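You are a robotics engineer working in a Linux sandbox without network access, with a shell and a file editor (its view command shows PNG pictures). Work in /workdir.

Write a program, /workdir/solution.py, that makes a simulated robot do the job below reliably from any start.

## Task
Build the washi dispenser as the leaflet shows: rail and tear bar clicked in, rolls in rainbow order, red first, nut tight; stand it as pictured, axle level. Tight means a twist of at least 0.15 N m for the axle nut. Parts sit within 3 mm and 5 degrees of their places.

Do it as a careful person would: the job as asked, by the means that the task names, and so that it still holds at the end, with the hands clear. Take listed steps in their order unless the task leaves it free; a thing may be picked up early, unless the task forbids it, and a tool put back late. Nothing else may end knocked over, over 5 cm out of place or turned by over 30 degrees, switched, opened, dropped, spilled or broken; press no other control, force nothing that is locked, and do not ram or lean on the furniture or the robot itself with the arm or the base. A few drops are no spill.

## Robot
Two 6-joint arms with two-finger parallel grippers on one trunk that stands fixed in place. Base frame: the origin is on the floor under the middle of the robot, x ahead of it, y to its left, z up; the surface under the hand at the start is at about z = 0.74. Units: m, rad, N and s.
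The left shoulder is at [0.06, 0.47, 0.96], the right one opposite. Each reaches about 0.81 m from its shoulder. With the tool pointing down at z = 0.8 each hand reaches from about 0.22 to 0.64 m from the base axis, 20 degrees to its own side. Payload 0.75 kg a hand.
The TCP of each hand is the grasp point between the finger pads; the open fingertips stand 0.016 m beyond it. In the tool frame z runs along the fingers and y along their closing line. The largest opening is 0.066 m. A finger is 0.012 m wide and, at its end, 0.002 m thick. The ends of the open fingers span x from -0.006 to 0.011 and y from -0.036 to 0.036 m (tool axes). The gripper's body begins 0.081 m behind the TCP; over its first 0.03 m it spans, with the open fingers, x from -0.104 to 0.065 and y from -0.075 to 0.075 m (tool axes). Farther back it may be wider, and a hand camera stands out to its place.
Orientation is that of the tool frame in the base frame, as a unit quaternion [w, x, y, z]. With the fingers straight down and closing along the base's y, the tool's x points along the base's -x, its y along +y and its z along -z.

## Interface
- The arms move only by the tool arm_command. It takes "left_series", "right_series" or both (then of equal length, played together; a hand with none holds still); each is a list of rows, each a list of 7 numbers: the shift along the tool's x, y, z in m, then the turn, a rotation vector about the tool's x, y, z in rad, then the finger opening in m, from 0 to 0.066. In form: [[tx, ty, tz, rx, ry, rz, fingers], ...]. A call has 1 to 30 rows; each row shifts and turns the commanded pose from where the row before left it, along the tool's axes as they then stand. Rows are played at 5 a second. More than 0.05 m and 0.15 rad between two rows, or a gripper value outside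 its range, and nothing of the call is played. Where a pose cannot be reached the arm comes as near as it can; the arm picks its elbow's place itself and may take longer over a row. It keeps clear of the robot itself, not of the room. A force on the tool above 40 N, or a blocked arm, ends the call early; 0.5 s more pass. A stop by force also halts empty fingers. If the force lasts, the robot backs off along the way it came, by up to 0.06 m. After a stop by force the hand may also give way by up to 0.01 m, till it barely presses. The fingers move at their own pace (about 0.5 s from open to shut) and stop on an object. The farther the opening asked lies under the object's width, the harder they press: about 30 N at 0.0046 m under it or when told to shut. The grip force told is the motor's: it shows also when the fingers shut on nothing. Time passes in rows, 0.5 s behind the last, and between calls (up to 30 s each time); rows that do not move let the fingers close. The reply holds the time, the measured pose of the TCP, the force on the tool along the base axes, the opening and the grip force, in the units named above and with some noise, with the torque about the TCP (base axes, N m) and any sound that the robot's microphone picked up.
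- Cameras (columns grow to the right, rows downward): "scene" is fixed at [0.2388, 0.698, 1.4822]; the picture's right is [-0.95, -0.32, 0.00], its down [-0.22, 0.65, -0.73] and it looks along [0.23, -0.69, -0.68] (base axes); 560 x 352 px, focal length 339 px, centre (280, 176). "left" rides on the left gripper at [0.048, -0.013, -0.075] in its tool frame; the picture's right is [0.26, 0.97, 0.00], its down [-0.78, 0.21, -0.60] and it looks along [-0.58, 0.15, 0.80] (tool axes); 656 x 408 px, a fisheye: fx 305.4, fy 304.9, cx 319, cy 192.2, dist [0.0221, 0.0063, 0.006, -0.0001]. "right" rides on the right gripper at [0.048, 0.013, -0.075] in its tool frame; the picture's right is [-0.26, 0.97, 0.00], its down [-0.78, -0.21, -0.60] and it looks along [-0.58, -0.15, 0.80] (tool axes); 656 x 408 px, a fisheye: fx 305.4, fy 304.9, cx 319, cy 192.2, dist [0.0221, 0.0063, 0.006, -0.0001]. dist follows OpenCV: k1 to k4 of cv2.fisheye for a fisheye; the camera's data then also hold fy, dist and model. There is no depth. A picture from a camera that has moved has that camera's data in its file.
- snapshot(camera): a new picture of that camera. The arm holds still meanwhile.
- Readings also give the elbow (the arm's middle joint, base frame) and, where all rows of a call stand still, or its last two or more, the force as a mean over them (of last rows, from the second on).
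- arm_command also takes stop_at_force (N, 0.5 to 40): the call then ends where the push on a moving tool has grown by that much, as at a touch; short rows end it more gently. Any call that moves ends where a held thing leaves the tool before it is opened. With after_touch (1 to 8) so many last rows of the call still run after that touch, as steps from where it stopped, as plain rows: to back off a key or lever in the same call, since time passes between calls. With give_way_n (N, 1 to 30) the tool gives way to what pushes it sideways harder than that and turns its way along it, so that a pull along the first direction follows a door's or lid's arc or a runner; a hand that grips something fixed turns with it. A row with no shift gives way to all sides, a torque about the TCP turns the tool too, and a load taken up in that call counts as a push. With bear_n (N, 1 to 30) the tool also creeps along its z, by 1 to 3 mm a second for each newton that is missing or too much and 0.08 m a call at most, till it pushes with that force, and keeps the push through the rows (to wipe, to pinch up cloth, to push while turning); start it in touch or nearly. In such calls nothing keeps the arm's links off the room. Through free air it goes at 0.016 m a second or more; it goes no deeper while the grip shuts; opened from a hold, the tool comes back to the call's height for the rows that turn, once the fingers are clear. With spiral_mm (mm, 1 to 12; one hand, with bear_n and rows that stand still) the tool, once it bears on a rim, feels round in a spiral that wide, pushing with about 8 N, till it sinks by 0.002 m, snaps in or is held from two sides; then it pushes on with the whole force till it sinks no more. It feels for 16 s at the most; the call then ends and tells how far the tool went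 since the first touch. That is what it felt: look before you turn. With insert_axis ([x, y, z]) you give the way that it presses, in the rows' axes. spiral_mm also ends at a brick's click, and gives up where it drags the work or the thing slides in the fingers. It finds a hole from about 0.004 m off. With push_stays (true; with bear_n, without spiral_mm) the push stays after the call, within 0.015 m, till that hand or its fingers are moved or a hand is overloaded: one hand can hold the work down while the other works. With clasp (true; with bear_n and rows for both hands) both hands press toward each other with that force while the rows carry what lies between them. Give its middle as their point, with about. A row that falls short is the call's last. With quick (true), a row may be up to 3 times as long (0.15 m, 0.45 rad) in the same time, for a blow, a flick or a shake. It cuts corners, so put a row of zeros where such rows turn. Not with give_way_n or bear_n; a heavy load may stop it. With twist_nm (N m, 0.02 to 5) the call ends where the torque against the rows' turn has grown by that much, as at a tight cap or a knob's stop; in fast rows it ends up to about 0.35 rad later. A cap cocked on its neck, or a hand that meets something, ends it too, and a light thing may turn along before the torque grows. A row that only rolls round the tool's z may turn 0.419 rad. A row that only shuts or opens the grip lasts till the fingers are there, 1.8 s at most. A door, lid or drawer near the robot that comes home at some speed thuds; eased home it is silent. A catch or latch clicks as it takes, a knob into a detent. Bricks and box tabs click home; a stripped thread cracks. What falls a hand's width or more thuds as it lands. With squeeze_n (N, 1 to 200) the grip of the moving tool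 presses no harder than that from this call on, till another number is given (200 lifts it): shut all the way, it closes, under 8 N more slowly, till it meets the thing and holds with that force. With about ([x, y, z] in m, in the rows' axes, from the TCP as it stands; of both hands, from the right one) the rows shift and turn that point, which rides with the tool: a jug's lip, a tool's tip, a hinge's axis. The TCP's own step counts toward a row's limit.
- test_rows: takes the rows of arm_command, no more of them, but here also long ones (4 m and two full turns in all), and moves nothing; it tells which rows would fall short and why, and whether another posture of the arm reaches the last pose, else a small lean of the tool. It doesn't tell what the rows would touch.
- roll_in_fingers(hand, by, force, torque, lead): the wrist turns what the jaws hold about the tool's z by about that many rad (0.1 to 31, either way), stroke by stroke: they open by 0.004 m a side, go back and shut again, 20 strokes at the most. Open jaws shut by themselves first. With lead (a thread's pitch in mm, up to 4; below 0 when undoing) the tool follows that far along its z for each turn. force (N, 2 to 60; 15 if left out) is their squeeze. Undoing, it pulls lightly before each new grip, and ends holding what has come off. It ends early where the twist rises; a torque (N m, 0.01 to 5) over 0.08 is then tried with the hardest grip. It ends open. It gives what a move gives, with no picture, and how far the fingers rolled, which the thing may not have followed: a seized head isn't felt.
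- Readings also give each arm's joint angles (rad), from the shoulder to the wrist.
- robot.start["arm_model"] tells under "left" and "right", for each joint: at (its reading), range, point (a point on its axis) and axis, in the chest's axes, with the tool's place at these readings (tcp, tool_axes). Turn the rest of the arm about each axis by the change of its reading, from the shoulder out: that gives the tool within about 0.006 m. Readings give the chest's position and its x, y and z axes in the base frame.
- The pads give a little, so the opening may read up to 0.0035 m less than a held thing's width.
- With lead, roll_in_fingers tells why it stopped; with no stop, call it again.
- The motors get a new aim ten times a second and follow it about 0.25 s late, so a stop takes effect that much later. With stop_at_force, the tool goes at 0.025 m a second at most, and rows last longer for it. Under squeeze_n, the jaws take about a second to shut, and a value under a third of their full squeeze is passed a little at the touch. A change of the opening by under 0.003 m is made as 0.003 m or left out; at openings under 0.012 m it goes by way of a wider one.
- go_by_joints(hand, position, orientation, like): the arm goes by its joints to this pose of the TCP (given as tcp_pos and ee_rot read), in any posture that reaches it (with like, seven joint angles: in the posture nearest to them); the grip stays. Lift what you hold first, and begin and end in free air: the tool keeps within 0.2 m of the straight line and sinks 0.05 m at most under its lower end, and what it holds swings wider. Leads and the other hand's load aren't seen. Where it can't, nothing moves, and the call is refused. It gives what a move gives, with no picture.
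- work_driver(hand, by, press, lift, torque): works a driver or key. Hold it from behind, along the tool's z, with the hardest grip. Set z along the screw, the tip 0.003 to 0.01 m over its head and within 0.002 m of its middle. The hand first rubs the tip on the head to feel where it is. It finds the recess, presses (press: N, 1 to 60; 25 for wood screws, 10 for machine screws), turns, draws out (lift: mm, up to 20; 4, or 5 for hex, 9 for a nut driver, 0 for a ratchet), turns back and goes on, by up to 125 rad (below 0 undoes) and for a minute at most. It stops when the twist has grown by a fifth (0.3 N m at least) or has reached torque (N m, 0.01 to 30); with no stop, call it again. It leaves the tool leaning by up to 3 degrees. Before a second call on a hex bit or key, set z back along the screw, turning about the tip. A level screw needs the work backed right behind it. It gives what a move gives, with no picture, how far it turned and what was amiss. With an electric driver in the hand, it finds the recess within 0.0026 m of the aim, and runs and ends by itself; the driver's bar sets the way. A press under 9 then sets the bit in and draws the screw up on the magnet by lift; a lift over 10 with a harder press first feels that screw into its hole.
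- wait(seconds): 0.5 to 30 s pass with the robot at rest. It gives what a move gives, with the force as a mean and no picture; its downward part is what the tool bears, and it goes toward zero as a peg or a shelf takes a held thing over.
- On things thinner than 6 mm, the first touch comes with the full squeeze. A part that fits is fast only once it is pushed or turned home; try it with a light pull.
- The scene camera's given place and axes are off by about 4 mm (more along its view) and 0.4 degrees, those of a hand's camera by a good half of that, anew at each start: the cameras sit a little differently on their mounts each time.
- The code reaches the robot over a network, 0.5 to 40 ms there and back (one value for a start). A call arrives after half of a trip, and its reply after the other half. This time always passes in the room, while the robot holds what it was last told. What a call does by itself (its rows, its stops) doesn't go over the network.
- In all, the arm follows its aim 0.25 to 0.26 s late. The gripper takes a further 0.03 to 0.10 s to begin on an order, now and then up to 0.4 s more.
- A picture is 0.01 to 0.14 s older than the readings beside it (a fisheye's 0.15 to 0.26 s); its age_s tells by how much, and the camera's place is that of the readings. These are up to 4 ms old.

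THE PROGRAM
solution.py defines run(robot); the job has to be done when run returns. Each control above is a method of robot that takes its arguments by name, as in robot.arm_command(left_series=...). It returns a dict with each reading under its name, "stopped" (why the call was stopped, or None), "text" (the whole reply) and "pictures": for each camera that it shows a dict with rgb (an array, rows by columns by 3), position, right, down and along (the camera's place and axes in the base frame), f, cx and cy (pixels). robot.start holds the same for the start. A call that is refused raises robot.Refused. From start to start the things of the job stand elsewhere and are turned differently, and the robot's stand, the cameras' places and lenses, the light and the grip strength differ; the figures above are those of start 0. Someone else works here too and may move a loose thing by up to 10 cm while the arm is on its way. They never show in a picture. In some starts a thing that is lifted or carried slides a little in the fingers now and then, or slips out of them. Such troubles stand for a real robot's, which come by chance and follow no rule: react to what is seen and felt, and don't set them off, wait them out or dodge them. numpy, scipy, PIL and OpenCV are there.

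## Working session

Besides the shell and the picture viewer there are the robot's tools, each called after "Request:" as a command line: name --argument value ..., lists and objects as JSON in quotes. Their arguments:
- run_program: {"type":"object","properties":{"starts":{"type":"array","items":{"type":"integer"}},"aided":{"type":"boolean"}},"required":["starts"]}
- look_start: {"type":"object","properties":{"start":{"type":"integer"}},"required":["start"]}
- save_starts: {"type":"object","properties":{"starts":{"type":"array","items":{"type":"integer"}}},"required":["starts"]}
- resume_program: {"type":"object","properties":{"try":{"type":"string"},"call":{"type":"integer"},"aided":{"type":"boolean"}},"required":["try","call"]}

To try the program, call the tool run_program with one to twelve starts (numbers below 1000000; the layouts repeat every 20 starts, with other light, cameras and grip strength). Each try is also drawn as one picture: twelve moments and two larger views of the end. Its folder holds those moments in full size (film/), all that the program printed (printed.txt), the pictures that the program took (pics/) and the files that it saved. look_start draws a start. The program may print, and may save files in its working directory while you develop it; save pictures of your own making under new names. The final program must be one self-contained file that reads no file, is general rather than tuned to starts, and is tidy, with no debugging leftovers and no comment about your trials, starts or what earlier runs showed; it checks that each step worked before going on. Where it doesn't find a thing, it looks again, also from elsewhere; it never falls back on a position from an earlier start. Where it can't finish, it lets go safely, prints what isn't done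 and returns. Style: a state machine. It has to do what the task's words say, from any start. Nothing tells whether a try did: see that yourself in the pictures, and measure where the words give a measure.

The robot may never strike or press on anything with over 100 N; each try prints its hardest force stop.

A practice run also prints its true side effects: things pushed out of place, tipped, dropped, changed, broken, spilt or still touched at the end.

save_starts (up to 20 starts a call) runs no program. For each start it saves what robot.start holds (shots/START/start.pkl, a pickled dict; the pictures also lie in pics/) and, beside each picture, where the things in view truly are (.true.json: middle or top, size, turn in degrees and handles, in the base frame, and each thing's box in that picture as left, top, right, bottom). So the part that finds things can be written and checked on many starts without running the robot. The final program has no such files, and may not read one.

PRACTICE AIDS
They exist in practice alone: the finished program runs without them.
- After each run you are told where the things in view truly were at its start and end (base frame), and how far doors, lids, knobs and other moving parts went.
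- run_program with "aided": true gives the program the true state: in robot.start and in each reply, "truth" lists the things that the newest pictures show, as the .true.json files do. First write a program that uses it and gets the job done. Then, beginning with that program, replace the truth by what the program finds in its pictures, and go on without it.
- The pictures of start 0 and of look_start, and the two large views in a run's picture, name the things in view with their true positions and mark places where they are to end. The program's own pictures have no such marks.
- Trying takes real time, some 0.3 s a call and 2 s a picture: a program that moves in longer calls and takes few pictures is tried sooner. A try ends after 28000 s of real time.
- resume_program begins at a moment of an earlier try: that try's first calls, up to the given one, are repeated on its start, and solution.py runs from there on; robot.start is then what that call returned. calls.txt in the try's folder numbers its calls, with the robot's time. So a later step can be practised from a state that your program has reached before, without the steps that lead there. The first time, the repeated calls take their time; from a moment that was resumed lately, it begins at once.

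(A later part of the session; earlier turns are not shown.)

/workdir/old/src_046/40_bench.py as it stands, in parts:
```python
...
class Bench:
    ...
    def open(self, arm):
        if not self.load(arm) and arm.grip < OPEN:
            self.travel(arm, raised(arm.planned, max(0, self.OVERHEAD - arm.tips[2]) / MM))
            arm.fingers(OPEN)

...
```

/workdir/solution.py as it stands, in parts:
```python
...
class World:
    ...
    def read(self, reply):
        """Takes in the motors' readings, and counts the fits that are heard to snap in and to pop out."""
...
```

```bash
cd /workdir; sed -n 1290,1710p solution.py
```

```text
        self.nudged(0.5)
        self.travel(arm, goal(145))
        seen = take_aim()
        arm.move(goal(145), goal(part.mouth + 22))
        if not (take_aim() or seen):
            raise Setback(f"the {name} does not show in the hand")
        rod, level = name in STANDS, 0.0
        for tried in range(13):
            aside = 0.5 * np.sqrt(max(0, tried - rod - 3)) * heading(2.4 * tried)
            aside = pose(MM * (8 * world.where("axle")[:3, 1] if rod and not level else aside))
            arm.move(aside @ goal(part.mouth + 8), step=8)
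            arm.settle(aside @ goal(part.mouth + 3.5), world.where(name, arm.side)[:3, 3], within=1.4)
            take_aim()
            sunk = arm.sink(aside @ goal(part.mouth), 2.5, 16 if rod else 5)
            self.check_hold(arm, name)
            if 3.5 < (level - arm.tips[2]) / MM < 12 if rod else sunk > min(3, (part.mouth - part.seat[2]) / 3):
                return
            if rod:
                level = max(level, arm.tips[2] * (sunk < 16))
                world.anchors[name] = world.anchors[name] @ pose((sunk - 0.5) * MM * Z)
            arm.move(raised(arm.planned, 6), step=3)
            self.nudged(0.5)
        raise Setback(f"the {name} does not go on")


# ------------------------------------------------------------- state machine

class State(Enum):
    SURVEY = "find the parts"
    PLACE_BASE = "stand the axle between the arms"
    FETCH = "take the next part"
    FIT = "put the part in its place"
    CHECK = "see that the part is in its place"
    CLICK = "click the part in"
    HOLD = "hold the dispenser"
    RUN_DOWN = "run the nut down"
    TIGHTEN = "tighten the nut"
    RECLICK = "click the bar in again after it has popped out"
    MAKE_ROOM = "set the dispenser where it has room to be tipped"
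    LAY_DOWN = "stand the dispenser with its axle level"
    INSPECT = "see that the dispenser stands as pictured"
    RECOVER = "get the hands free"
    GIVE_UP = "let go"
    DONE = "done"


class Job(Bench):
    """Each state does its step, checks it and names the next state. A setback leads to RECOVER."""

    SETBACKS_PER_STEP = 6
    SNUG, TIGHT = 0.09, 0.15    # N m
    BEGINS_AT = {State.FETCH: State.PLACE_BASE, State.FIT: State.PLACE_BASE, State.CLICK: State.CHECK,
                 State.RUN_DOWN: State.HOLD, State.TIGHTEN: State.HOLD, State.RECLICK: State.MAKE_ROOM,
                 State.LAY_DOWN: State.INSPECT}

    def __init__(self, robot):
        super().__init__(robot)
        self.robot = robot
        self.todo = [name for name in PARTS if PARTS[name].mouth]
        self.state, self.failed, self.setbacks, self.trouble = State.SURVEY, None, 0, ""
        self.clicked = self.tight = False

    def run(self):
        while self.state is not State.DONE:
            self.step()

    def step(self):
        try:
            self.state = getattr(self, "on_" + self.state.name.lower())()
        except (Setback, self.robot.Refused) as trouble:
            self.setbacks, self.trouble = self.setbacks + 1, str(trouble)
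            if self.state is not State.RECOVER:
                self.failed = self.state
            self.state = State.RECOVER if self.setbacks <= self.SETBACKS_PER_STEP else State.GIVE_UP

    def next_part(self):
        self.todo.pop(0)
        self.setbacks = 0
        return State.PLACE_BASE if self.todo else State.HOLD

    def on_survey(self):
        """Finds the trays, learns the arms' errors from several views of them, and finds the parts."""
        for arm in self.arms:
            self.world.see_fingers(arm.picture())
        missing = [tray for arm, tray in zip(self.arms, TRAYS) if not self.find_tray(arm, tray)]
        if missing:
            raise Setback(f"the {missing[0]} is nowhere to be seen")
        for arm, tray in zip(self.arms[::-1], TRAYS[::-1]):
            for turn, tilt, distance in ((0, 0, 0.34), (60, 0, 0.34), (-60, 0, 0.34), (0, -22, 0.28), (0, 14, 0.4)):
                self.travel(arm, arm.viewing(self.world.where(tray)[:3, 3], turn, tilt, distance, 0))
                self.look(arm, tray)
            self.stand_by(arm)
            self.look(arm, tray)
        self.last_seen["axle"] = self.site(ahead=0.1)[:3, 3]
        self.homes.update({name: self.world.where("parts tray") @ pose(at) for name, at in STANDS.items()})
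        for name in (*RAINBOW, "axle", *STANDS, "end plate", "nut"):
            if not self.world.knows(name):
                self.find(name)
        return State.PLACE_BASE

    def find_tray(self, arm, tray):
        """Looks for the tray on a hand's side of the bench, from one place after the other."""
        world, guess = self.world, np.r_[0.42, 0.55 * arm.chain.shoulder[1], TABLE]
        for turn in (0, 30, -30, None):
            frames = matches(arm.picture(), world.camera(arm.side)[0], MODELS[tray], np.eye(4),
                             np.arange(-120, -59, 6) * DEG, TABLE, 8 * MM, most=3)
            guesses = [(frame, spread([20, 20, 0.2], [0.05, 0.05, 5])) for frame in frames if frame[1, 3] * guess[1] > 0]
            world.put(tray, pose(guess), spread(0, 0))
            if world.see(arm.picture(), tray, guesses, 0.6):
                return True
            if turn is not None:
                self.travel(arm, arm.viewing(guess, turn, distance=0.4))
        return False

    def on_place_base(self):
        """Brings the axle within the reach of both arms, its plate's sockets toward the left one."""
        if RAINBOW[-1] in self.todo and self.load(self.right) in (None, "axle"):
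            self.shift("axle", self.FACING)
        return State.FETCH

    def on_fetch(self):
        name = self.todo[0]
        arm = self.hands_for(name)[0]
        if not self.holds(arm, name):
            if name == "end plate":
                self.look_down(arm, name)
            self.fetch(name, lambda grasp: self.over_seat(name, inverse(grasp), 125))
        return State.FIT

    def look_down(self, arm, name):
        """Looks at the dispenser from above, as the hand stands when it puts this part on."""
        base = self.world.where("axle")
        yaw = yaw_of(base) + PARTS[name].facing * DEG
        self.stand_by(self.hands_for(name)[1])
        self.clear_hand(arm)
        self.travel(arm, grip_pose(carry(base, (*np.array(PARTS[name].seat[:2]) * MM, 0.155)) - 0.03 * heading(yaw), yaw))
        self.nudged()
        if not self.track("axle"):
            raise Setback("the dispenser has moved")

    def on_fit(self):
        name = self.todo[0]
        arm, part = self.hands_for(name)[0], PARTS[name]
        self.thread(arm, name)
        held = self.world.where(name, arm.side)
        if name in RAINBOW:
            tools = [self.over_seat(name, held, height) for height in range(max(part.seat[2] + 3, 57), 91, 3)]
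            arm.move(next((tool for tool in tools if self.clearance(tool, part.opening) > 2), tools[-1]), step=6)
        elif name == "end plate":
            self.lower_plate(arm, held)
        elif name in STANDS:
            self.clicked = self.push_home(arm, arm.tool, (3, 8, 12, 15, 18))
        else:
            list(arm.press(arm.planned, [3.5]))
        self.let_go(arm, name, self.seat(name, held), "axle")
        return State.CHECK

    def push_home(self, arm, goal, forces):
        """Pushes a rod down harder and harder. True if it snaps in or bears it all, False if the fingers slide."""
        heights, clicks = [], self.world.clicks
        for force in arm.press(goal, forces):
            heights.append(arm.miss(goal)[2])
            heard = self.world.clicks > clicks
            slid = heights[-1] < heights[0] - 4.5 or length(arm.miss(goal)[:2]) > 5
            if heard or slid:
                break
        list(arm.press(goal, (force / 2, 0)))
        return heard or not slid

    def lower_plate(self, arm, held):
        """Turns the end plate to and fro on the stud until it sinks over the rail and the bar."""
        tops = (SOCKET_FLOOR + ROD_LENGTH) / MM
        arm.move(self.over_seat("end plate", held, tops + 2), step=2)
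        for wiggle in (0, 1.5, 1.5, 3, 3):
            if arm.sink(self.over_seat("end plate", held, tops), 2.5, 7, wiggle) > 4:
                return
        raise Setback("the end plate does not go over the rail and the bar")

    def on_check(self):
        world, name = self.world, self.todo[0]
        arm, seat = self.hands_for(name)[0], DROOPING if name == "end plate" else pose(np.array(PARTS[name].seat) * MM)
        loose = name in STANDS and not self.clicked
        world.put(name, seat, spread([0.6, 0.6, 1], [1, 3 if loose or name == "end plate" else 1, 0.5]), "axle")
        self.look_down(arm, name)
        seen = [world.see(hand.picture(), name, self.guesses(name), SUPPORT[name] + 0.1) for hand in self.arms]
        if True not in seen or not -8 * MM < world.where(name, "axle")[2, 3] - seat[2, 3] < 4 * MM:
            world.forget(name)
            raise Setback(f"the {name} is not in its place")
        if loose:
            return State.CLICK
        if name in STANDS:
            self.merge(name, Post(MODELS[name][0].corners[:, :2] + seat[:2, 3], PLATE_THICK, AXLE_TOP, WARM))
        if name in RAINBOW:
            self.merge(name, Post(circle(22), seat[2, 3], seat[2, 3] + ROLL_WIDTH, None))
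        return self.next_part()

    def merge(self, name, *shapes):
        """From now on a part counts as a piece of the dispenser."""
        self.world.models["axle"] = [*self.world.models["axle"], *shapes]
        self.world.forget(name)

    def on_click(self):
        self.push_on_top(self.todo[0], self.world.where(self.todo[0]))
        self.clicked = True
        return State.CHECK

    def push_on_top(self, name, frame):
        """Clicks a rod in with the finger tips on its top."""
        arm = self.right
        goal = arm.leaning(carry(frame, ROD_LENGTH * Z), yaw_of(frame) + np.pi)
        self.travel(arm, raised(goal, 14))
        arm.fingers(3 * MM)
        arm.settle(raised(goal, 6))
        if arm.sink(goal, 2.5, 4) > 4:
            raise Setback(f"the fingers miss the top of the {name}")
        if not self.push_home(arm, goal, range(5, 27, 3)):
            raise Setback(f"the {name} does not click in")

    def on_hold(self):
        """The left hand comes down round the end plate, takes it beside the axle and bears on it lightly."""
        world, arm = self.world, self.left

        def hold(height):
            tips = carry(world.where("end plate"), np.array([-9, -3, 4.5]) * MM)
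            return raised(grip_pose(tips, yaw_of(world.where("axle")), 87 * DEG), height)

        self.look_down(self.right, "nut")
        self.stand_by(self.right)
        arm.swing(hold(100))
        arm.move(hold(32), learn=0.5)
        arm.settle(hold(24), within=1.5)
        arm.move(hold(5), step=6)
        arm.settle(hold(0), within=1.2)
        arm.fingers(0)
        list(arm.press(arm.tool, [2.5]))
        self.travel(self.right, raised(self.at_nut(), 25))
        self.right.fingers(PARTS["nut"].opening * MM)
        return State.RUN_DOWN

    def on_run_down(self):
        """Turns the nut in long strokes until it has resisted twice."""
        resisted = 0
        for _ in range(18):
            resisted = (resisted + 1) * self.turn_nut(self.SNUG, 200, 8)
            height = self.world.where("nut", "axle")[2, 3]
            if resisted >= 2 and height < NUT_HOME + 2.5 * MM:
                return State.TIGHTEN
            height -= 0 if resisted else PITCH * 200 / 360
            self.world.put("nut", pose(max(height, NUT_HOME) * Z), spread([0.2, 0.2, 0.7], 0.5), "axle")
        raise Setback("the nut does not get down to the end plate")

    def on_tighten(self):
        """Turns the nut in short strokes until it is felt to be tight, and then as hard as the fingers can."""
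        world = self.world
        self.tight = any(self.turn_nut(self.TIGHT, 48, 4) for _ in range(6))
        for _ in range(2):
            self.turn_nut(2 * self.TIGHT, 48, 4)
        self.stand_by(self.right)
        self.stand_by(self.left)
        world.put("dispenser", world.where("axle"), spread([4, 4, 0.5], [0.3, 0.3, 4]))
        for name in ("nut", "end plate", "axle"):
            world.forget(name)
        self.setbacks = 0
        return State.RECLICK if world.clicks < len(STANDS) else State.MAKE_ROOM

    def grip_nut(self):
        world, arm = self.world, self.right
        if abs(self.left.opening / MM - PARTS["end plate"].width) > 2.5:
            raise Setback("the left hand has not got the end plate")
        if arm.tips[2] < carry(world.where("axle"), STUD_TOP * Z)[2] + 8 * MM:
            arm.move(self.at_nut(), step=45)
        self.nudged(1.5)
        world.put("end plate", DROOPING, spread([0.4, 0.4, 0.7], [0.5, 3, 0.3]), "axle")
        self.look(arm, "end plate", moved=False)
        if not self.look(arm, "nut"):
            raise Setback("the nut does not show on the axle")
        arm.settle(self.at_nut(), within=1.3)
        self.shut_on_nut()

    def shut_on_nut(self):
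        self.right.fingers(0)
        if abs(self.right.opening / MM - PARTS["nut"].width) > 2:
            raise Setback("the nut is not in the fingers")

    def at_nut(self, turn=0):
        """The right tool on the nut, so many degrees into a clockwise stroke."""
        nut = self.world.where("nut")[:3, 3]
        return grip_pose(nut + 3 * MM * Z, self.right.bearing(nut) + (37 - turn) * DEG)

    def turn_nut(self, twist, by, pace):
        """One stroke of so many degrees, so many a row. True if the nut stops it with this twist, or holds out."""
        self.grip_nut()
        resisted = False
        try:
            self.right.move(*map(self.at_nut, range(pace, by + 1, pace)), step=45, twist_nm=twist)
        except Setback as stop:
            slipped = "left the tool" in str(stop)
            resisted = "torque grew" in str(stop) or slipped and twist <= self.SNUG
            if not (resisted or slipped):
                raise
        self.right.fingers((PARTS["nut"].opening + 6) * MM)
        return resisted

    def on_reclick(self):
        """Well clear of the trunk, the left hand draws the bar back a little, and the right one pushes it home."""
        world, arm = self.world, self.left
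        self.shift("dispenser", self.FACING, 0.38 - self.site()[0, 3])
        self.look_at_dispenser()
        goal, outside = (world.where("dispenser") @ grip_pose(BAR_AT + np.array([x, 0, 76]) * MM, 0, 78 * DEG)
                         for x in (5, -35))
        arm.swing(raised(outside, 120))
        arm.fingers(24 * MM)
        arm.move(raised(outside, 8), learn=0.5)
        arm.settle(outside, within=1.5)
        try:
            arm.move(goal, step=6)
            arm.settle(goal, within=1.2)
            arm.fingers(0)
            arm.move(raised(goal, 4), step=1)
        finally:
            arm.fingers(24 * MM)
            arm.move(outside, step=6)
        if world.clicks < len(STANDS):
            self.look_at_dispenser()
            self.push_on_top("tear bar", world.where("dispenser") @ pose(BAR_AT + 4 * MM * Z))
        return State.MAKE_ROOM

    def look_at_dispenser(self):
        self.stand_by(self.left)
        self.clear_hand(self.right)
        self.travel(self.right, self.right.viewing(carry(self.world.where("dispenser"), 0.06 * Z), distance=0.28))
        self.track("dispenser")
        self.stand_by(self.right)

    def on_make_room(self):
        self.shift("dispenser", -90 * DEG, 0.11, np.vstack([PLATE, PLATE[:2] - [0, STUD_TOP]]))
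        return State.LAY_DOWN

    def on_lay_down(self):
        """Takes the dispenser by the nut and tips it over its straight edge."""
        world, arm, nut = self.world, self.right, (STUD_TOP - 4.5 * MM) * Z
        yaw = yaw_of(world.where("dispenser")) + np.pi / 2
        tilt = np.pi - lean_of(arm.leaning(carry(world.where("dispenser"), nut), yaw, least=6))

        def holding(tipped=0.0):
            tips = carry(world.where("dispenser") @ turned(tipped * X, PLATE[0, 1] * Y), nut)
            return grip_pose(tips, yaw, min(tilt + tipped, 42 * DEG)) @ pose(2.5 * MM * Z)

        self.travel(arm, raised(holding(), 25))
        arm.fingers(PARTS["nut"].opening * MM)
        arm.settle(raised(holding(), 14), within=1.5)
        if not self.watch("dispenser"):
            raise Setback("the dispenser has moved")
        arm.settle(holding())
        self.shut_on_nut()
        arm.move(*(holding(tipped * DEG) for tipped in range(5, 91, 5)), step=6)
        self.let_go(arm, "dispenser", world.where("dispenser") @ LAID)
        return State.INSPECT

    def on_inspect(self):
        self.look_at_dispenser()
        if lean_of(self.world.where("dispenser") @ inverse(LAID)) > 5 * DEG:
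            self.state = State.MAKE_ROOM
            raise Setback("the axle is not level")
        print("The dispenser is built and stands with its axle level.")
        if not self.tight:
            print(f"Not sure: the fingers slipped on the nut before they felt {self.TIGHT} N m.")
        if self.world.clicks < len(STANDS):
            print("Not sure: by their sounds, the rail and the bar are not both clicked in.")
        return State.DONE

    def on_recover(self):
        """Frees both hands, keeping what they still hold, and goes back to the step that failed."""
        dropped = False
        for arm in self.arms[::-1]:
            name = self.load(arm)
            if name and not self.holds(arm, name):
                self.lose(name)
                dropped = True
            if not self.load(arm):
                arm.fingers(min(OPEN, max(arm.grip, arm.opening + 10 * MM, PARTS[name].opening * MM if name else 0)))
            with suppress(Setback):
                arm.ease()
            if self.load(arm) and name not in STANDS:
                self.put_back(arm, name)
            self.stand_by(arm)
        if self.todo and not self.world.knows(self.todo[0]):
            if self.failed is State.CHECK:
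                return State.PLACE_BASE
            if self.failed is (State.FIT if dropped else State.FETCH):
                return State.CHECK
        return self.BEGINS_AT.get(self.failed, self.failed)

    def on_give_up(self):
        """Puts back what the hands hold, takes them away and tells what is left to do."""
        for arm in self.arms[::-1]:
            name = self.load(arm)
            try:
                if name and self.holds(arm, name):
                    self.put_back(arm, name)
                else:
                    arm.fingers(min(OPEN, arm.opening + 10 * MM))
                self.stand_by(arm)
            except (Setback, self.robot.Refused) as trouble:
                print(f"The {arm.side} hand stays where it is: {trouble}.")
        left = [f"fit the {name}" for name in self.todo] + [State.TIGHTEN.value] * (not self.tight)
        print(f"Could not {self.failed.value}: {self.trouble}.")
        print(f"Not done: {', '.join(left + [State.LAY_DOWN.value])}.")
        return State.DONE


def run(robot):
    Job(robot).run()
```

```bash
cd /workdir; python3 -m pyflakes solution.py 2>/dev/null; python3 -c "import ast;ast.parse(open('solution.py').read())"; cp -r src old/src_047; cd dev; timeout 500 python3 dry.py 0 7 2>&1 | tail -8; cd ..; md5sum solution.py
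```

```text
0 [ 0.41 -0.03] 295 2203 15s ax12 fo12 te20 re16 or16 ye16 gr16 bl16 pu16 en0 nu4 di36 j5 -1.06 TIGHTEN low 0.05 HOLD j3 0.62 FETCH:end j6 0.3 RUN_DOWN j4 2.11 LAY_DOWN -dq -0.37 FETCH:end gap 0.01 TIGHTEN body 0.22 SURVEY:fo
7 [ 0.33 -0.03] 296 2249 11s ax0 fo0 te8 re8 or4 ye8 gr8 bl8 pu4 en0 nu0 di16 j5 -1.18 TIGHTEN low 0.05 HOLD j3 0.77 LAY_DOWN j6 0.3 RUN_DOWN j4 2.14 LAY_DOWN -dq -0.27 FETCH:end gap 0.01 TIGHTEN body 0.15 LAY_DOWN
a8466444cc3df2f6df242a1837c2bb07  solution.py
```

Request:
run_program --starts '[100,101,102,103,104,105,106,107,108,109,110,111]'

```text
start 100: the program ran to its end; ended at 1346 s after 901 calls; force stops 0; side effects: none; picture: runs/047_start100/film.png
truly, at the start (base frame, m): dispenser axle middle [0.535, -0.073, 0.8], turned -170.0 degrees; red striped washi roll middle [0.493, 0.269, 0.753], turned 5.0 degrees; orange striped washi roll middle [0.427, 0.307, 0.753], turned -69.0 degrees; yellow striped washi roll middle [0.558, 0.22, 0.753], turned 90.0 degrees; green striped washi roll middle [0.618, 0.31, 0.753], turned 14.0 degrees; blue striped washi roll middle [0.481, 0.396, 0.753], turned -123.0 degrees; purple striped washi roll middle [0.427, 0.206, 0.753], turned 68.0 degrees; end plate middle [0.45, -0.227, 0.762], turned -90.0 degrees; tear bar middle [0.57, -0.311, 0.8], turned -90.0 degrees; foot rail middle [0.57, -0.213, 0.8], turned -90.0 degrees; axle nut middle [0.476, -0.334, 0.751], turned -134.0 degrees; dispenser parts tray middle [0.5, -0.263, 0.755], turned -90.0 degrees; tape tray middle [0.507, 0.298, 0.745], turned -90.0 degrees
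truly, at the end (base frame, m): dispenser axle middle [0.399, -0.018, 0.8], turned -52.0 degrees; red striped washi roll middle [0.411, -0.029, 0.756], turned -1.0 degrees; orange striped washi roll middle [0.411, -0.028, 0.771], turned -80.0 degrees; yellow striped washi roll middle [0.411, -0.028, 0.786], turned 84.0 degrees; green striped washi roll middle [0.412, -0.029, 0.801], turned -7.0 degrees; blue striped washi roll middle [0.411, -0.029, 0.816], turned -100.0 degrees; purple striped washi roll middle [0.41, -0.028, 0.838], turned 95.0 degrees; end plate middle [0.449, -0.226, 0.762], turned -90.0 degrees; tear bar middle [0.382, 0.014, 0.796], turned -55.0 degrees; foot rail middle [0.372, -0.011, 0.796], turned -124.0 degrees; axle nut middle [0.475, -0.333, 0.751], turned -134.0 degrees; dispenser parts tray middle [0.499, -0.262, 0.755], turned -90.0 degrees; tape tray middle [0.507, 0.298, 0.745], turned -90.0 degrees
Could not take the next part: the purple is nowhere to be seen.
Not done: fit the purple, fit the end plate, fit the nut, tighten the nut, stand the dispenser with its axle level.

start 101: the program ran to its end; ended at 1037 s after 625 calls; force stops 0; side effects: none; picture: runs/047_start101/film.png
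truly, at the start (base frame, m): dispenser axle middle [0.398, -0.081, 0.8], turned 158.0 degrees; red striped washi roll middle [0.455, 0.24, 0.753], turned -1.0 degrees; orange striped washi roll middle [0.524, 0.243, 0.753], turned 100.0 degrees; yellow striped washi roll middle [0.503, 0.128, 0.753], turned 162.0 degrees; green striped washi roll middle [0.317, 0.327, 0.753], turned 37.0 degrees; blue striped washi roll middle [0.416, 0.32, 0.753], turned 56.0 degrees; purple striped washi roll middle [0.348, 0.14, 0.753], turned 91.0 degrees; end plate middle [0.387, -0.279, 0.762], turned -94.0 degrees; tear bar middle [0.501, -0.371, 0.8], turned -94.0 degrees; foot rail middle [0.508, -0.273, 0.8], turned -94.0 degrees; axle nut middle [0.465, -0.281, 0.751], turned -101.0 degrees; tape tray middle [0.422, 0.227, 0.745], turned -92.0 degrees; dispenser parts tray middle [0.435, -0.318, 0.755], turned -94.0 degrees
truly, at the end (base frame, m): dispenser axle middle [0.36, -0.018, 0.769], turned -89.0 degrees; red striped washi roll middle [0.404, -0.033, 0.771], turned -89.0 degrees; orange striped washi roll middle [0.389, -0.033, 0.771], turned 91.0 degrees; yellow striped washi roll middle [0.374, -0.033, 0.771], turned 91.0 degrees; green striped washi roll middle [0.359, -0.033, 0.771], turned 92.0 degrees; blue striped washi roll middle [0.344, -0.034, 0.771], turned 92.0 degrees; purple striped washi roll middle [0.329, -0.034, 0.771], turned 92.0 degrees; end plate middle [0.315, -0.019, 0.768], turned -89.0 degrees; tear bar middle [0.364, 0.019, 0.774], turned -89.0 degrees; foot rail middle [0.365, 0.004, 0.752], turned -89.0 degrees; axle nut middle [0.306, -0.034, 0.772], turned -13.0 degrees; tape tray middle [0.422, 0.227, 0.745], turned -92.0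 degrees; dispenser parts tray middle [0.434, -0.317, 0.755], turned -94.0 degrees
The dispenser is built and stands with its axle level.

start 102: the program ran to its end; ended at 1014 s after 634 calls; force stops 0; side effects: none; picture: runs/047_start102/film.png
truly, at the start (base frame, m): dispenser axle middle [0.542, 0.027, 0.8], turned -24.0 degrees; red striped washi roll middle [0.521, 0.215, 0.753], turned 130.0 degrees; orange striped washi roll middle [0.42, 0.29, 0.753], turned -115.0 degrees; yellow striped washi roll middle [0.404, 0.216, 0.753], turned 37.0 degrees; green striped washi roll middle [0.535, 0.374, 0.753], turned 40.0 degrees; blue striped washi roll middle [0.335, 0.346, 0.753], turned 100.0 degrees; purple striped washi roll middle [0.328, 0.209, 0.753], turned -16.0 degrees; end plate middle [0.381, -0.191, 0.762], turned -86.0 degrees; tear bar middle [0.507, -0.267, 0.8], turned -86.0 degrees; foot rail middle [0.5, -0.168, 0.8], turned -86.0 degrees; axle nut middle [0.335, -0.387, 0.745], turned -134.0 degrees; tape tray middle [0.438, 0.292, 0.745], turned -102.0 degrees; dispenser parts tray middle [0.434, -0.223, 0.755], turned -86.0 degrees
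truly, at the end (base frame, m): dispenser axle middle [0.363, -0.02, 0.769], turned -91.0 degrees; red striped washi roll middle [0.407, -0.036, 0.771], turned 89.0 degrees; orange striped washi roll middle [0.392, -0.036, 0.771], turned -91.0 degrees; yellow striped washi roll middle [0.377, -0.036, 0.771], turned -90.0 degrees; green striped washi roll middle [0.362, -0.036, 0.771], turned -91.0 degrees; blue striped washi roll middle [0.347, -0.035, 0.771], turned 89.0 degrees; purple striped washi roll middle [0.332, -0.035, 0.771], turned -91.0 degrees; end plate middle [0.318, -0.019, 0.768], turned -91.0 degrees; tear bar middle [0.368, 0.016, 0.774], turned -91.0 degrees; foot rail middle [0.368, 0.002, 0.752], turned -91.0 degrees; axle nut middle [0.308, -0.035, 0.772], turned 89.0 degrees; dispenser parts tray middle [0.434, -0.223, 0.755], turned -86.0 degrees; tape tray middle [0.438, 0.292, 0.745], turned -102.0 degrees
The dispenser is built and stands with its axle level.

start 103: the program ran to its end; ended at 988 s after 616 calls; force stops 0; side effects: none; picture: runs/047_start103/film.png
truly, at the start (base frame, m): dispenser axle middle [0.451, 0.061, 0.8], turned -21.0 degrees; red striped washi roll middle [0.451, 0.259, 0.753], turned 87.0 degrees; orange striped washi roll middle [0.351, 0.263, 0.753], turned 87.0 degrees; yellow striped washi roll middle [0.422, 0.176, 0.753], turned -154.0 degrees; green striped washi roll middle [0.383, 0.338, 0.753], turned 122.0 degrees; blue striped washi roll middle [0.455, 0.337, 0.753], turned 87.0 degrees; purple striped washi roll middle [0.286, 0.207, 0.753], turned -24.0 degrees; end plate middle [0.349, -0.17, 0.762], turned -97.0 degrees; tear bar middle [0.458, -0.268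, 0.8], turned -97.0 degrees; foot rail middle [0.47, -0.17, 0.8], turned -97.0 degrees; axle nut middle [0.491, -0.288, 0.751], turned 72.0 degrees; dispenser parts tray middle [0.394, -0.211, 0.755], turned -97.0 degrees; tape tray middle [0.401, 0.261, 0.745], turned -93.0 degrees; dispenser leaflet middle [0.687, -0.023, 0.873], turned -93.0 degrees
truly, at the end (base frame, m): dispenser axle middle [0.348, 0.005, 0.768], turned -89.0 degrees; red striped washi roll middle [0.393, -0.01, 0.77], turned 91.0 degrees; orange striped washi roll middle [0.378, -0.01, 0.771], turned 91.0 degrees; yellow striped washi roll middle [0.363, -0.01, 0.771], turned -96.0 degrees; green striped washi roll middle [0.347, -0.011, 0.771], turned 91.0 degrees; blue striped washi roll middle [0.332, -0.011, 0.771], turned 91.0 degrees; purple striped washi roll middle [0.317, -0.011, 0.771], turned -89.0 degrees; end plate middle [0.304, 0.004, 0.768], turned -89.0 degrees; tear bar middle [0.352, 0.041, 0.774], turned -89.0 degrees; foot rail middle [0.352, 0.027, 0.752], turned -89.0 degrees; axle nut middle [0.294, -0.012, 0.772], turned 85.0 degrees; dispenser parts tray middle [0.394, -0.211, 0.755], turned -97.0 degrees; tape tray middle [0.401, 0.261, 0.745], turned -93.0 degrees
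The dispenser is built and stands with its axle level.

start 104: the program ran to its end; ended at 1051 s after 678 calls; force stops 0; side effects: none; picture: runs/047_start104/film.png
truly, at the start (base frame, m): dispenser axle middle [0.531, -0.043, 0.8], turned 6.0 degrees; red striped washi roll middle [0.542, 0.205, 0.753], turned 90.0 degrees; orange striped washi roll middle [0.384, 0.223, 0.753], turned 16.0 degrees; yellow striped washi roll middle [0.542, 0.127, 0.753], turned 90.0 degrees; green striped washi roll middle [0.462, 0.264, 0.753], turned 85.0 degrees; blue striped washi roll middle [0.583, 0.268, 0.753], turned -70.0 degrees; purple striped washi roll middle [0.393, 0.138, 0.753], turned -157.0 degrees; end plate middle [0.434, -0.274, 0.762], turned -83.0 degrees; tear bar middle [0.564, -0.342, 0.8], turned -83.0 degrees; foot rail middle [0.551, -0.244, 0.8], turned -83.0 degrees; axle nut middle [0.614, -0.398, 0.751], turned -40.0 degrees; tape tray middle [0.492, 0.205, 0.745], turned -90.0 degrees; dispenser parts tray middle [0.488, -0.303, 0.755], turned -83.0 degrees
truly, at the end (base frame, m): dispenser axle middle [0.414, -0.013, 0.769], turned -89.0 degrees; red striped washi roll middle [0.458, -0.027, 0.771], turned 91.0 degrees; orange striped washi roll middle [0.443, -0.028, 0.771], turned -89.0 degrees; yellow striped washi roll middle [0.428, -0.028, 0.771], turned 91.0 degrees; green striped washi roll middle [0.413, -0.029, 0.771], turned 92.0 degrees; blue striped washi roll middle [0.398, -0.029, 0.771], turned -88.0 degrees; purple striped washi roll middle [0.383, -0.029, 0.771], turned 82.0 degrees; end plate middle [0.369, -0.014, 0.768], turned -89.0 degrees; tear bar middle [0.418, 0.023,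 0.774], turned -89.0 degrees; foot rail middle [0.418, 0.009, 0.752], turned -89.0 degrees; axle nut middle [0.36, -0.03, 0.772], turned -89.0 degrees; tape tray middle [0.492, 0.205, 0.745], turned -90.0 degrees; dispenser parts tray middle [0.487, -0.302, 0.755], turned -83.0 degrees
The dispenser is built and stands with its axle level.

start 105: the program ran to its end; ended at 1052 s after 664 calls; force stops 0; side effects: none; picture: runs/047_start105/film.png
truly, at the start (base frame, m): dispenser axle middle [0.535, -0.079, 0.8], turned 83.0 degrees; red striped washi roll middle [0.582, 0.119, 0.753], turned 9.0 degrees; orange striped washi roll middle [0.495, 0.154, 0.753], turned -92.0 degrees; yellow striped washi roll middle [0.489, 0.069, 0.753], turned 132.0 degrees; green striped washi roll middle [0.418, 0.116, 0.753], turned -179.0 degrees; blue striped washi roll middle [0.565, 0.222, 0.753], turned 69.0 degrees; purple striped washi roll middle [0.358, 0.108, 0.753], turned 101.0 degrees; end plate middle [0.448, -0.258, 0.762], turned -99.0 degrees; tear bar middle [0.553, -0.361, 0.8], turned -99.0 degrees; foot rail middle [0.569, -0.263, 0.8], turned -99.0 degrees; axle nut middle [0.519, -0.32, 0.751], turned 7.0 degrees; tape tray middle [0.468, 0.149, 0.745], turned -86.0 degrees; dispenser parts tray middle [0.492, -0.302, 0.755], turned -99.0 degrees
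truly, at the end (base frame, m): dispenser axle middle [0.421, -0.049, 0.769], turned -88.0 degrees; red striped washi roll middle [0.465, -0.063, 0.771], turned -88.0 degrees; orange striped washi roll middle [0.45, -0.064, 0.771], turned -88.0 degrees; yellow striped washi roll middle [0.435, -0.065, 0.771], turned 92.0 degrees; green striped washi roll middle [0.42, -0.065, 0.771], turned 92.0 degrees; blue striped washi roll middle [0.405, -0.066, 0.771], turned -88.0 degrees; purple striped washi roll middle [0.39, -0.067, 0.771], turned 92.0 degrees; end plate middle [0.376, -0.052, 0.768], turned -88.0 degrees; tear bar middle [0.424, -0.013, 0.774], turned -88.0 degrees; foot rail middle [0.425, -0.028, 0.752], turned -88.0 degrees; axle nut middle [0.367, -0.068, 0.772], turned -88.0 degrees; tape tray middle [0.468, 0.149, 0.745], turned -86.0 degrees; dispenser parts tray middle [0.492, -0.301, 0.755], turned -99.0 degrees
The dispenser is built and stands with its axle level.

start 106: the program ran to its end; ended at 1112 s after 705 calls; force stops 0; side effects: none; picture: runs/047_start106/film.png
truly, at the start (base frame, m): dispenser axle middle [0.404, 0.048, 0.8], turned 22.0 degrees; red striped washi roll middle [0.45, 0.263, 0.753], turned 85.0 degrees; orange striped washi roll middle [0.366, 0.284, 0.753], turned -108.0 degrees; yellow striped washi roll middle [0.48, 0.194, 0.753], turned -24.0 degrees; green striped washi roll middle [0.357, 0.348, 0.753], turned 85.0 degrees; blue striped washi roll middle [0.513, 0.351, 0.753], turned 100.0 degrees; purple striped washi roll middle [0.289, 0.195, 0.753], turned -139.0 degrees; end plate middle [0.325, -0.273, 0.762], turned -91.0 degrees; tear bar middle [0.443, -0.362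, 0.8], turned -91.0 degrees; foot rail middle [0.445, -0.261, 0.8], turned -91.0 degrees; axle nut middle [0.305, -0.196, 0.751], turned -148.0 degrees; tape tray middle [0.4, 0.267, 0.745], turned -95.0 degrees; dispenser parts tray middle [0.374, -0.31, 0.755], turned -91.0 degrees; dispenser leaflet middle [0.681, -0.022, 0.873], turned -95.0 degrees
truly, at the end (base frame, m): dispenser axle middle [0.348, -0.01, 0.769], turned -91.0 degrees; red striped washi roll middle [0.392, -0.027, 0.771], turned 89.0 degrees; orange striped washi roll middle [0.377, -0.027, 0.771], turned -91.0 degrees; yellow striped washi roll middle [0.362, -0.026, 0.771], turned -91.0 degrees; green striped washi roll middle [0.347, -0.026, 0.771], turned 90.0 degrees; blue striped washi roll middle [0.331, -0.026, 0.771], turned -91.0 degrees; purple striped washi roll middle [0.316, -0.026, 0.771], turned -90.0 degrees; end plate middle [0.303, -0.01, 0.768], turned -91.0 degrees; tear bar middle [0.353, 0.026, 0.774], turned -91.0 degrees; foot rail middle [0.353, 0.011, 0.752], turned -91.0 degrees; axle nut middle [0.293, -0.026, 0.772], turned -91.0 degrees; dispenser parts tray middle [0.373, -0.31, 0.755], turned -91.0 degrees; tape tray middle [0.4, 0.267, 0.745], turned -95.0 degrees
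The dispenser is built and stands with its axle level.

start 107: the program ran to its end; ended at 982 s after 621 calls; force stops 0; side effects: none; picture: runs/047_start107/film.png
truly, at the start (base frame, m): dispenser axle middle [0.305, -0.04, 0.8], turned 105.0 degrees; red striped washi roll middle [0.468, 0.339, 0.753], turned -117.0 degrees; orange striped washi roll middle [0.316, 0.303, 0.753], turned -147.0 degrees; yellow striped washi roll middle [0.498, 0.246, 0.753], turned -91.0 degrees; green striped washi roll middle [0.276, 0.402, 0.753], turned 8.0 degrees; blue striped washi roll middle [0.445, 0.419, 0.753], turned 106.0 degrees; purple striped washi roll middle [0.395, 0.246, 0.753], turned 7.0 degrees; end plate middle [0.338, -0.243, 0.762], turned -90.0 degrees; tear bar middle [0.458, -0.327, 0.8], turned -90.0 degrees; foot rail middle [0.458, -0.229, 0.8], turned -90.0 degrees; axle nut middle [0.406, -0.193, 0.751], turned 150.0 degrees; tape tray middle [0.397, 0.32, 0.745], turned -84.0 degrees; dispenser parts tray middle [0.388, -0.279, 0.755], turned -90.0 degrees; dispenser leaflet middle [0.679, 0.04, 0.873], turned -91.0 degrees
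truly, at the end (base frame, m): dispenser axle middle [0.347, -0.014, 0.769], turned -90.0 degrees; red striped washi roll middle [0.391, -0.03, 0.771], turned 93.0 degrees; orange striped washi roll middle [0.376, -0.03, 0.771], turned 91.0 degrees; yellow striped washi roll middle [0.361, -0.03, 0.771], turned -90.0 degrees; green striped washi roll middle [0.346, -0.03, 0.771], turned -90.0 degrees; blue striped washi roll middle [0.331, -0.03, 0.771], turned 90.0 degrees; purple striped washi roll middle [0.316, -0.03, 0.771], turned -89.0 degrees; end plate middle [0.302, -0.014, 0.768], turned -90.0 degrees; tear bar middle [0.351, 0.022, 0.774], turned -90.0 degrees; foot rail middle [0.351, 0.008, 0.752], turned -90.0 degrees; axle nut middle [0.292, -0.03, 0.772], turned 90.0 degrees; dispenser parts tray middle [0.388, -0.278, 0.755], turned -90.0 degrees; tape tray middle [0.396, 0.32, 0.745], turned -84.0 degrees
The dispenser is built and stands with its axle level.

start 108: the program ran to its end; ended at 1000 s after 631 calls; force stops 0; side effects: none; picture: runs/047_start108/film.png
truly, at the start (base frame, m): dispenser axle middle [0.411, 0.012, 0.8], turned 88.0 degrees; red striped washi roll middle [0.527, 0.273, 0.753], turned 31.0 degrees; orange striped washi roll middle [0.333, 0.3, 0.753], turned -123.0 degrees; yellow striped washi roll middle [0.513, 0.192, 0.753], turned 74.0 degrees; green striped washi roll middle [0.423, 0.357, 0.753], turned 3.0 degrees; blue striped washi roll middle [0.495, 0.357, 0.753], turned 129.0 degrees; purple striped washi roll middle [0.389, 0.174, 0.753], turned 97.0 degrees; end plate middle [0.393, -0.232, 0.762], turned -96.0 degrees; tear bar middle [0.504, -0.328, 0.8], turned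 -96.0 degrees; foot rail middle [0.513, -0.229, 0.8], turned -96.0 degrees; axle nut middle [0.461, -0.17, 0.751], turned 65.0 degrees; tape tray middle [0.429, 0.258, 0.745], turned -83.0 degrees; dispenser parts tray middle [0.439, -0.272, 0.755], turned -96.0 degrees; dispenser leaflet middle [0.709, 0.031, 0.873], turned -89.0 degrees
truly, at the end (base frame, m): dispenser axle middle [0.367, -0.019, 0.768], turned -92.0 degrees; red striped washi roll middle [0.41, -0.036, 0.771], turned -91.0 degrees; orange striped washi roll middle [0.395, -0.036, 0.771], turned -93.0 degrees; yellow striped washi roll middle [0.38, -0.035, 0.771], turned 87.0 degrees; green striped washi roll middle [0.365, -0.035, 0.771], turned -5.0 degrees; blue striped washi roll middle [0.35, -0.034, 0.771], turned 88.0 degrees; purple striped washi roll middle [0.335, -0.033, 0.771], turned 88.0 degrees; end plate middle [0.322, -0.017, 0.768], turned -92.0 degrees; tear bar middle [0.373, 0.017, 0.774], turned -92.0 degrees; foot rail middle [0.372, 0.003, 0.752], turned -93.0 degrees; axle nut middle [0.311, -0.032, 0.772], turned -92.0 degrees; tape tray middle [0.429, 0.258, 0.745], turned -83.0 degrees; dispenser parts tray middle [0.438, -0.272, 0.755], turned -96.0 degrees
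The dispenser is built and stands with its axle level.

start 109: the program ran to its end; ended at 992 s after 621 calls; force stops 0; side effects: none; picture: runs/047_start109/film.png
truly, at the start (base frame, m): dispenser axle middle [0.35, -0.016, 0.8], turned -74.0 degrees; red striped washi roll middle [0.274, 0.258, 0.753], turned 98.0 degrees; orange striped washi roll middle [0.297, 0.327, 0.753], turned -164.0 degrees; yellow striped washi roll middle [0.516, 0.387, 0.753], turned 67.0 degrees; green striped washi roll middle [0.379, 0.349, 0.753], turned -156.0 degrees; blue striped washi roll middle [0.436, 0.429, 0.753], turned 35.0 degrees; purple striped washi roll middle [0.37, 0.246, 0.753], turned -8.0 degrees; end plate middle [0.352, -0.193, 0.762], turned -97.0 degrees; tear bar middle [0.461, -0.291, 0.8], turned -97.0 degrees; foot rail middle [0.472, -0.193, 0.8], turned -97.0 degrees; axle nut middle [0.511, -0.214, 0.751], turned -116.0 degrees; tape tray middle [0.396, 0.331, 0.745], turned -97.0 degrees; dispenser parts tray middle [0.397, -0.234, 0.755], turned -97.0 degrees; dispenser leaflet middle [0.695, 0.085, 0.873], turned -98.0 degrees
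truly, at the end (base frame, m): dispenser axle middle [0.347, -0.013, 0.768], turned -91.0 degrees; red striped washi roll middle [0.39, -0.03, 0.77], turned 89.0 degrees; orange striped washi roll middle [0.375, -0.03, 0.77], turned 90.0 degrees; yellow striped washi roll middle [0.36, -0.029, 0.77], turned 70.0 degrees; green striped washi roll middle [0.345, -0.029, 0.77], turned 90.0 degrees; blue striped washi roll middle [0.33, -0.029, 0.771], turned -90.0 degrees; purple striped washi roll middle [0.314, -0.029, 0.771], turned -90.0 degrees; end plate middle [0.302, -0.012, 0.768], turned -91.0 degrees; tear bar middle [0.352, 0.023, 0.774], turned -91.0 degrees; foot rail middle [0.351, 0.009, 0.752], turned -91.0 degrees; axle nut middle [0.292, -0.028, 0.772], turned 90.0 degrees; dispenser parts tray middle [0.397, -0.234, 0.755], turned -97.0 degrees; tape tray middle [0.396, 0.331, 0.745], turned -97.0 degrees
The dispenser is built and stands with its axle level.

start 110: the program ran to its end; ended at 1000 s after 623 calls; force stops 0; side effects: none; picture: runs/047_start110/film.png
truly, at the start (base frame, m): dispenser axle middle [0.414, -0.024, 0.8], turned -27.0 degrees; red striped washi roll middle [0.407, 0.298, 0.753], turned 164.0 degrees; orange striped washi roll middle [0.378, 0.384, 0.753], turned -82.0 degrees; yellow striped washi roll middle [0.509, 0.297, 0.753], turned 165.0 degrees; green striped washi roll middle [0.301, 0.397, 0.753], turned 107.0 degrees; blue striped washi roll middle [0.445, 0.383, 0.753], turned 90.0 degrees; purple striped washi roll middle [0.344, 0.206, 0.753], turned 10.0 degrees; end plate middle [0.356, -0.223, 0.762], turned -91.0 degrees; tear bar middle [0.474, -0.309, 0.8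], turned -91.0 degrees; foot rail middle [0.476, -0.211, 0.8], turned -91.0 degrees; axle nut middle [0.294, -0.211, 0.751], turned 91.0 degrees; dispenser parts tray middle [0.405, -0.259, 0.755], turned -91.0 degrees; tape tray middle [0.395, 0.305, 0.745], turned -90.0 degrees; dispenser leaflet middle [0.698, 0.035, 0.873], turned -91.0 degrees
truly, at the end (base frame, m): dispenser axle middle [0.35, -0.017, 0.769], turned -89.0 degrees; red striped washi roll middle [0.394, -0.033, 0.771], turned 91.0 degrees; orange striped washi roll middle [0.379, -0.033, 0.771], turned -90.0 degrees; yellow striped washi roll middle [0.364, -0.033, 0.771], turned 90.0 degrees; green striped washi roll middle [0.349, -0.033, 0.771], turned 90.0 degrees; blue striped washi roll middle [0.334, -0.033, 0.771], turned 90.0 degrees; purple striped washi roll middle [0.319, -0.034, 0.771], turned -88.0 degrees; end plate middle [0.305, -0.018, 0.768], turned -89.0 degrees; tear bar middle [0.354, 0.019, 0.774], turned -89.0 degrees; foot rail middle [0.354, 0.005, 0.752], turned -90.0 degrees; axle nut middle [0.295, -0.034, 0.772], turned -89.0 degrees; dispenser parts tray middle [0.405, -0.259, 0.755], turned -91.0 degrees; tape tray middle [0.395, 0.305, 0.745], turned -90.0 degrees
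The dispenser is built and stands with its axle level.

start 111: the program ran to its end; ended at 1069 s after 650 calls; force stops 0; side effects: none; picture: runs/047_start111/film.png
truly, at the start (base frame, m): dispenser axle middle [0.547, -0.035, 0.8], turned -37.0 degrees; red striped washi roll middle [0.374, 0.234, 0.753], turned 29.0 degrees; orange striped washi roll middle [0.472, 0.331, 0.753], turned -10.0 degrees; yellow striped washi roll middle [0.589, 0.408, 0.753], turned 80.0 degrees; green striped washi roll middle [0.4, 0.352, 0.753], turned -50.0 degrees; blue striped washi roll middle [0.498, 0.436, 0.753], turned 22.0 degrees; purple striped washi roll middle [0.47, 0.237, 0.753], turned -156.0 degrees; end plate middle [0.444, -0.244, 0.762], turned -95.0 degrees; tear bar middle [0.557, -0.338, 0.8], turned -95.0 degrees; foot rail middle [0.565, -0.24, 0.8], turned -95.0 degrees; axle nut middle [0.517, -0.281, 0.751], turned 145.0 degrees; dispenser parts tray middle [0.491, -0.284, 0.755], turned -95.0 degrees; tape tray middle [0.483, 0.335, 0.745], turned -91.0 degrees
truly, at the end (base frame, m): dispenser axle middle [0.421, -0.012, 0.769], turned -89.0 degrees; red striped washi roll middle [0.465, -0.027, 0.771], turned 91.0 degrees; orange striped washi roll middle [0.45, -0.027, 0.771], turned -89.0 degrees; yellow striped washi roll middle [0.435, -0.027, 0.771], turned 90.0 degrees; green striped washi roll middle [0.42, -0.028, 0.771], turned -89.0 degrees; blue striped washi roll middle [0.405, -0.028, 0.771], turned -89.0 degrees; purple striped washi roll middle [0.389, -0.028, 0.771], turned -90.0 degrees; end plate middle [0.376, -0.013, 0.768], turned -89.0 degrees; tear bar middle [0.425, 0.024, 0.774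], turned -89.0 degrees; foot rail middle [0.425, 0.01, 0.752], turned -89.0 degrees; axle nut middle [0.366, -0.029, 0.772], turned 91.0 degrees; dispenser parts tray middle [0.491, -0.282, 0.755], turned -95.0 degrees; tape tray middle [0.483, 0.338, 0.745], turned -92.0 degrees
The dispenser is built and stands with its axle level.
```

View /workdir/runs/047_start100/film.png

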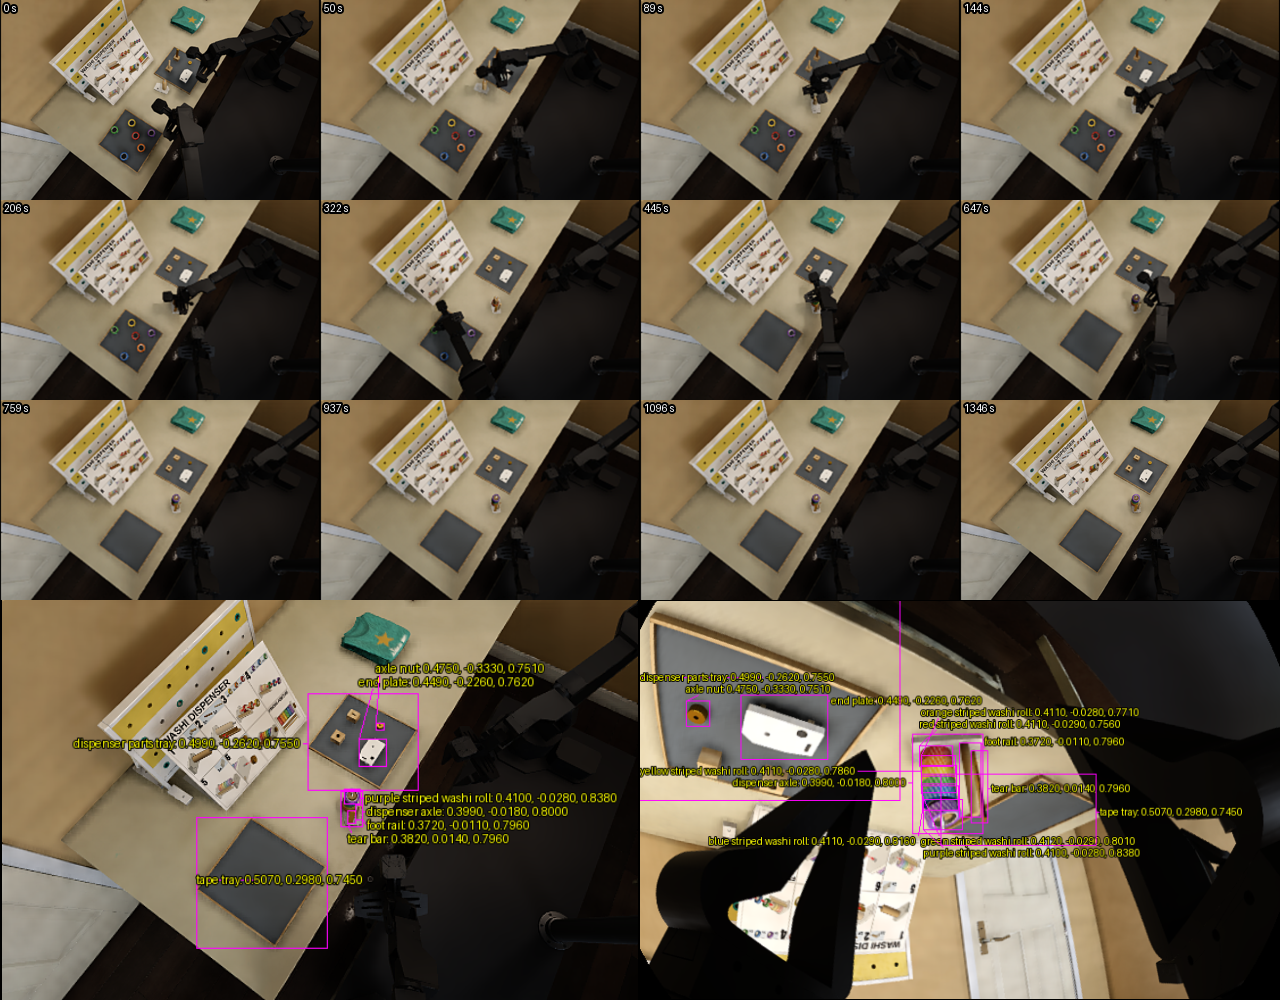

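```bash
cd /workdir/runs/047_start100; ls; ls pics | wc -l; head -5 calls.txt | cut -c1-300; grep -n "squeeze_n.: 12\|squeeze_n=12" calls.txt | cut -c1-200 | head -20
```

```text
calls.txt
film
film.png
pics
printed.txt
solution.py
674
1 0.0 s snapshot
2 0.1 s snapshot
3 2.6 s arm_command
4 2.6 s snapshot
5 6.0 s arm_command
```

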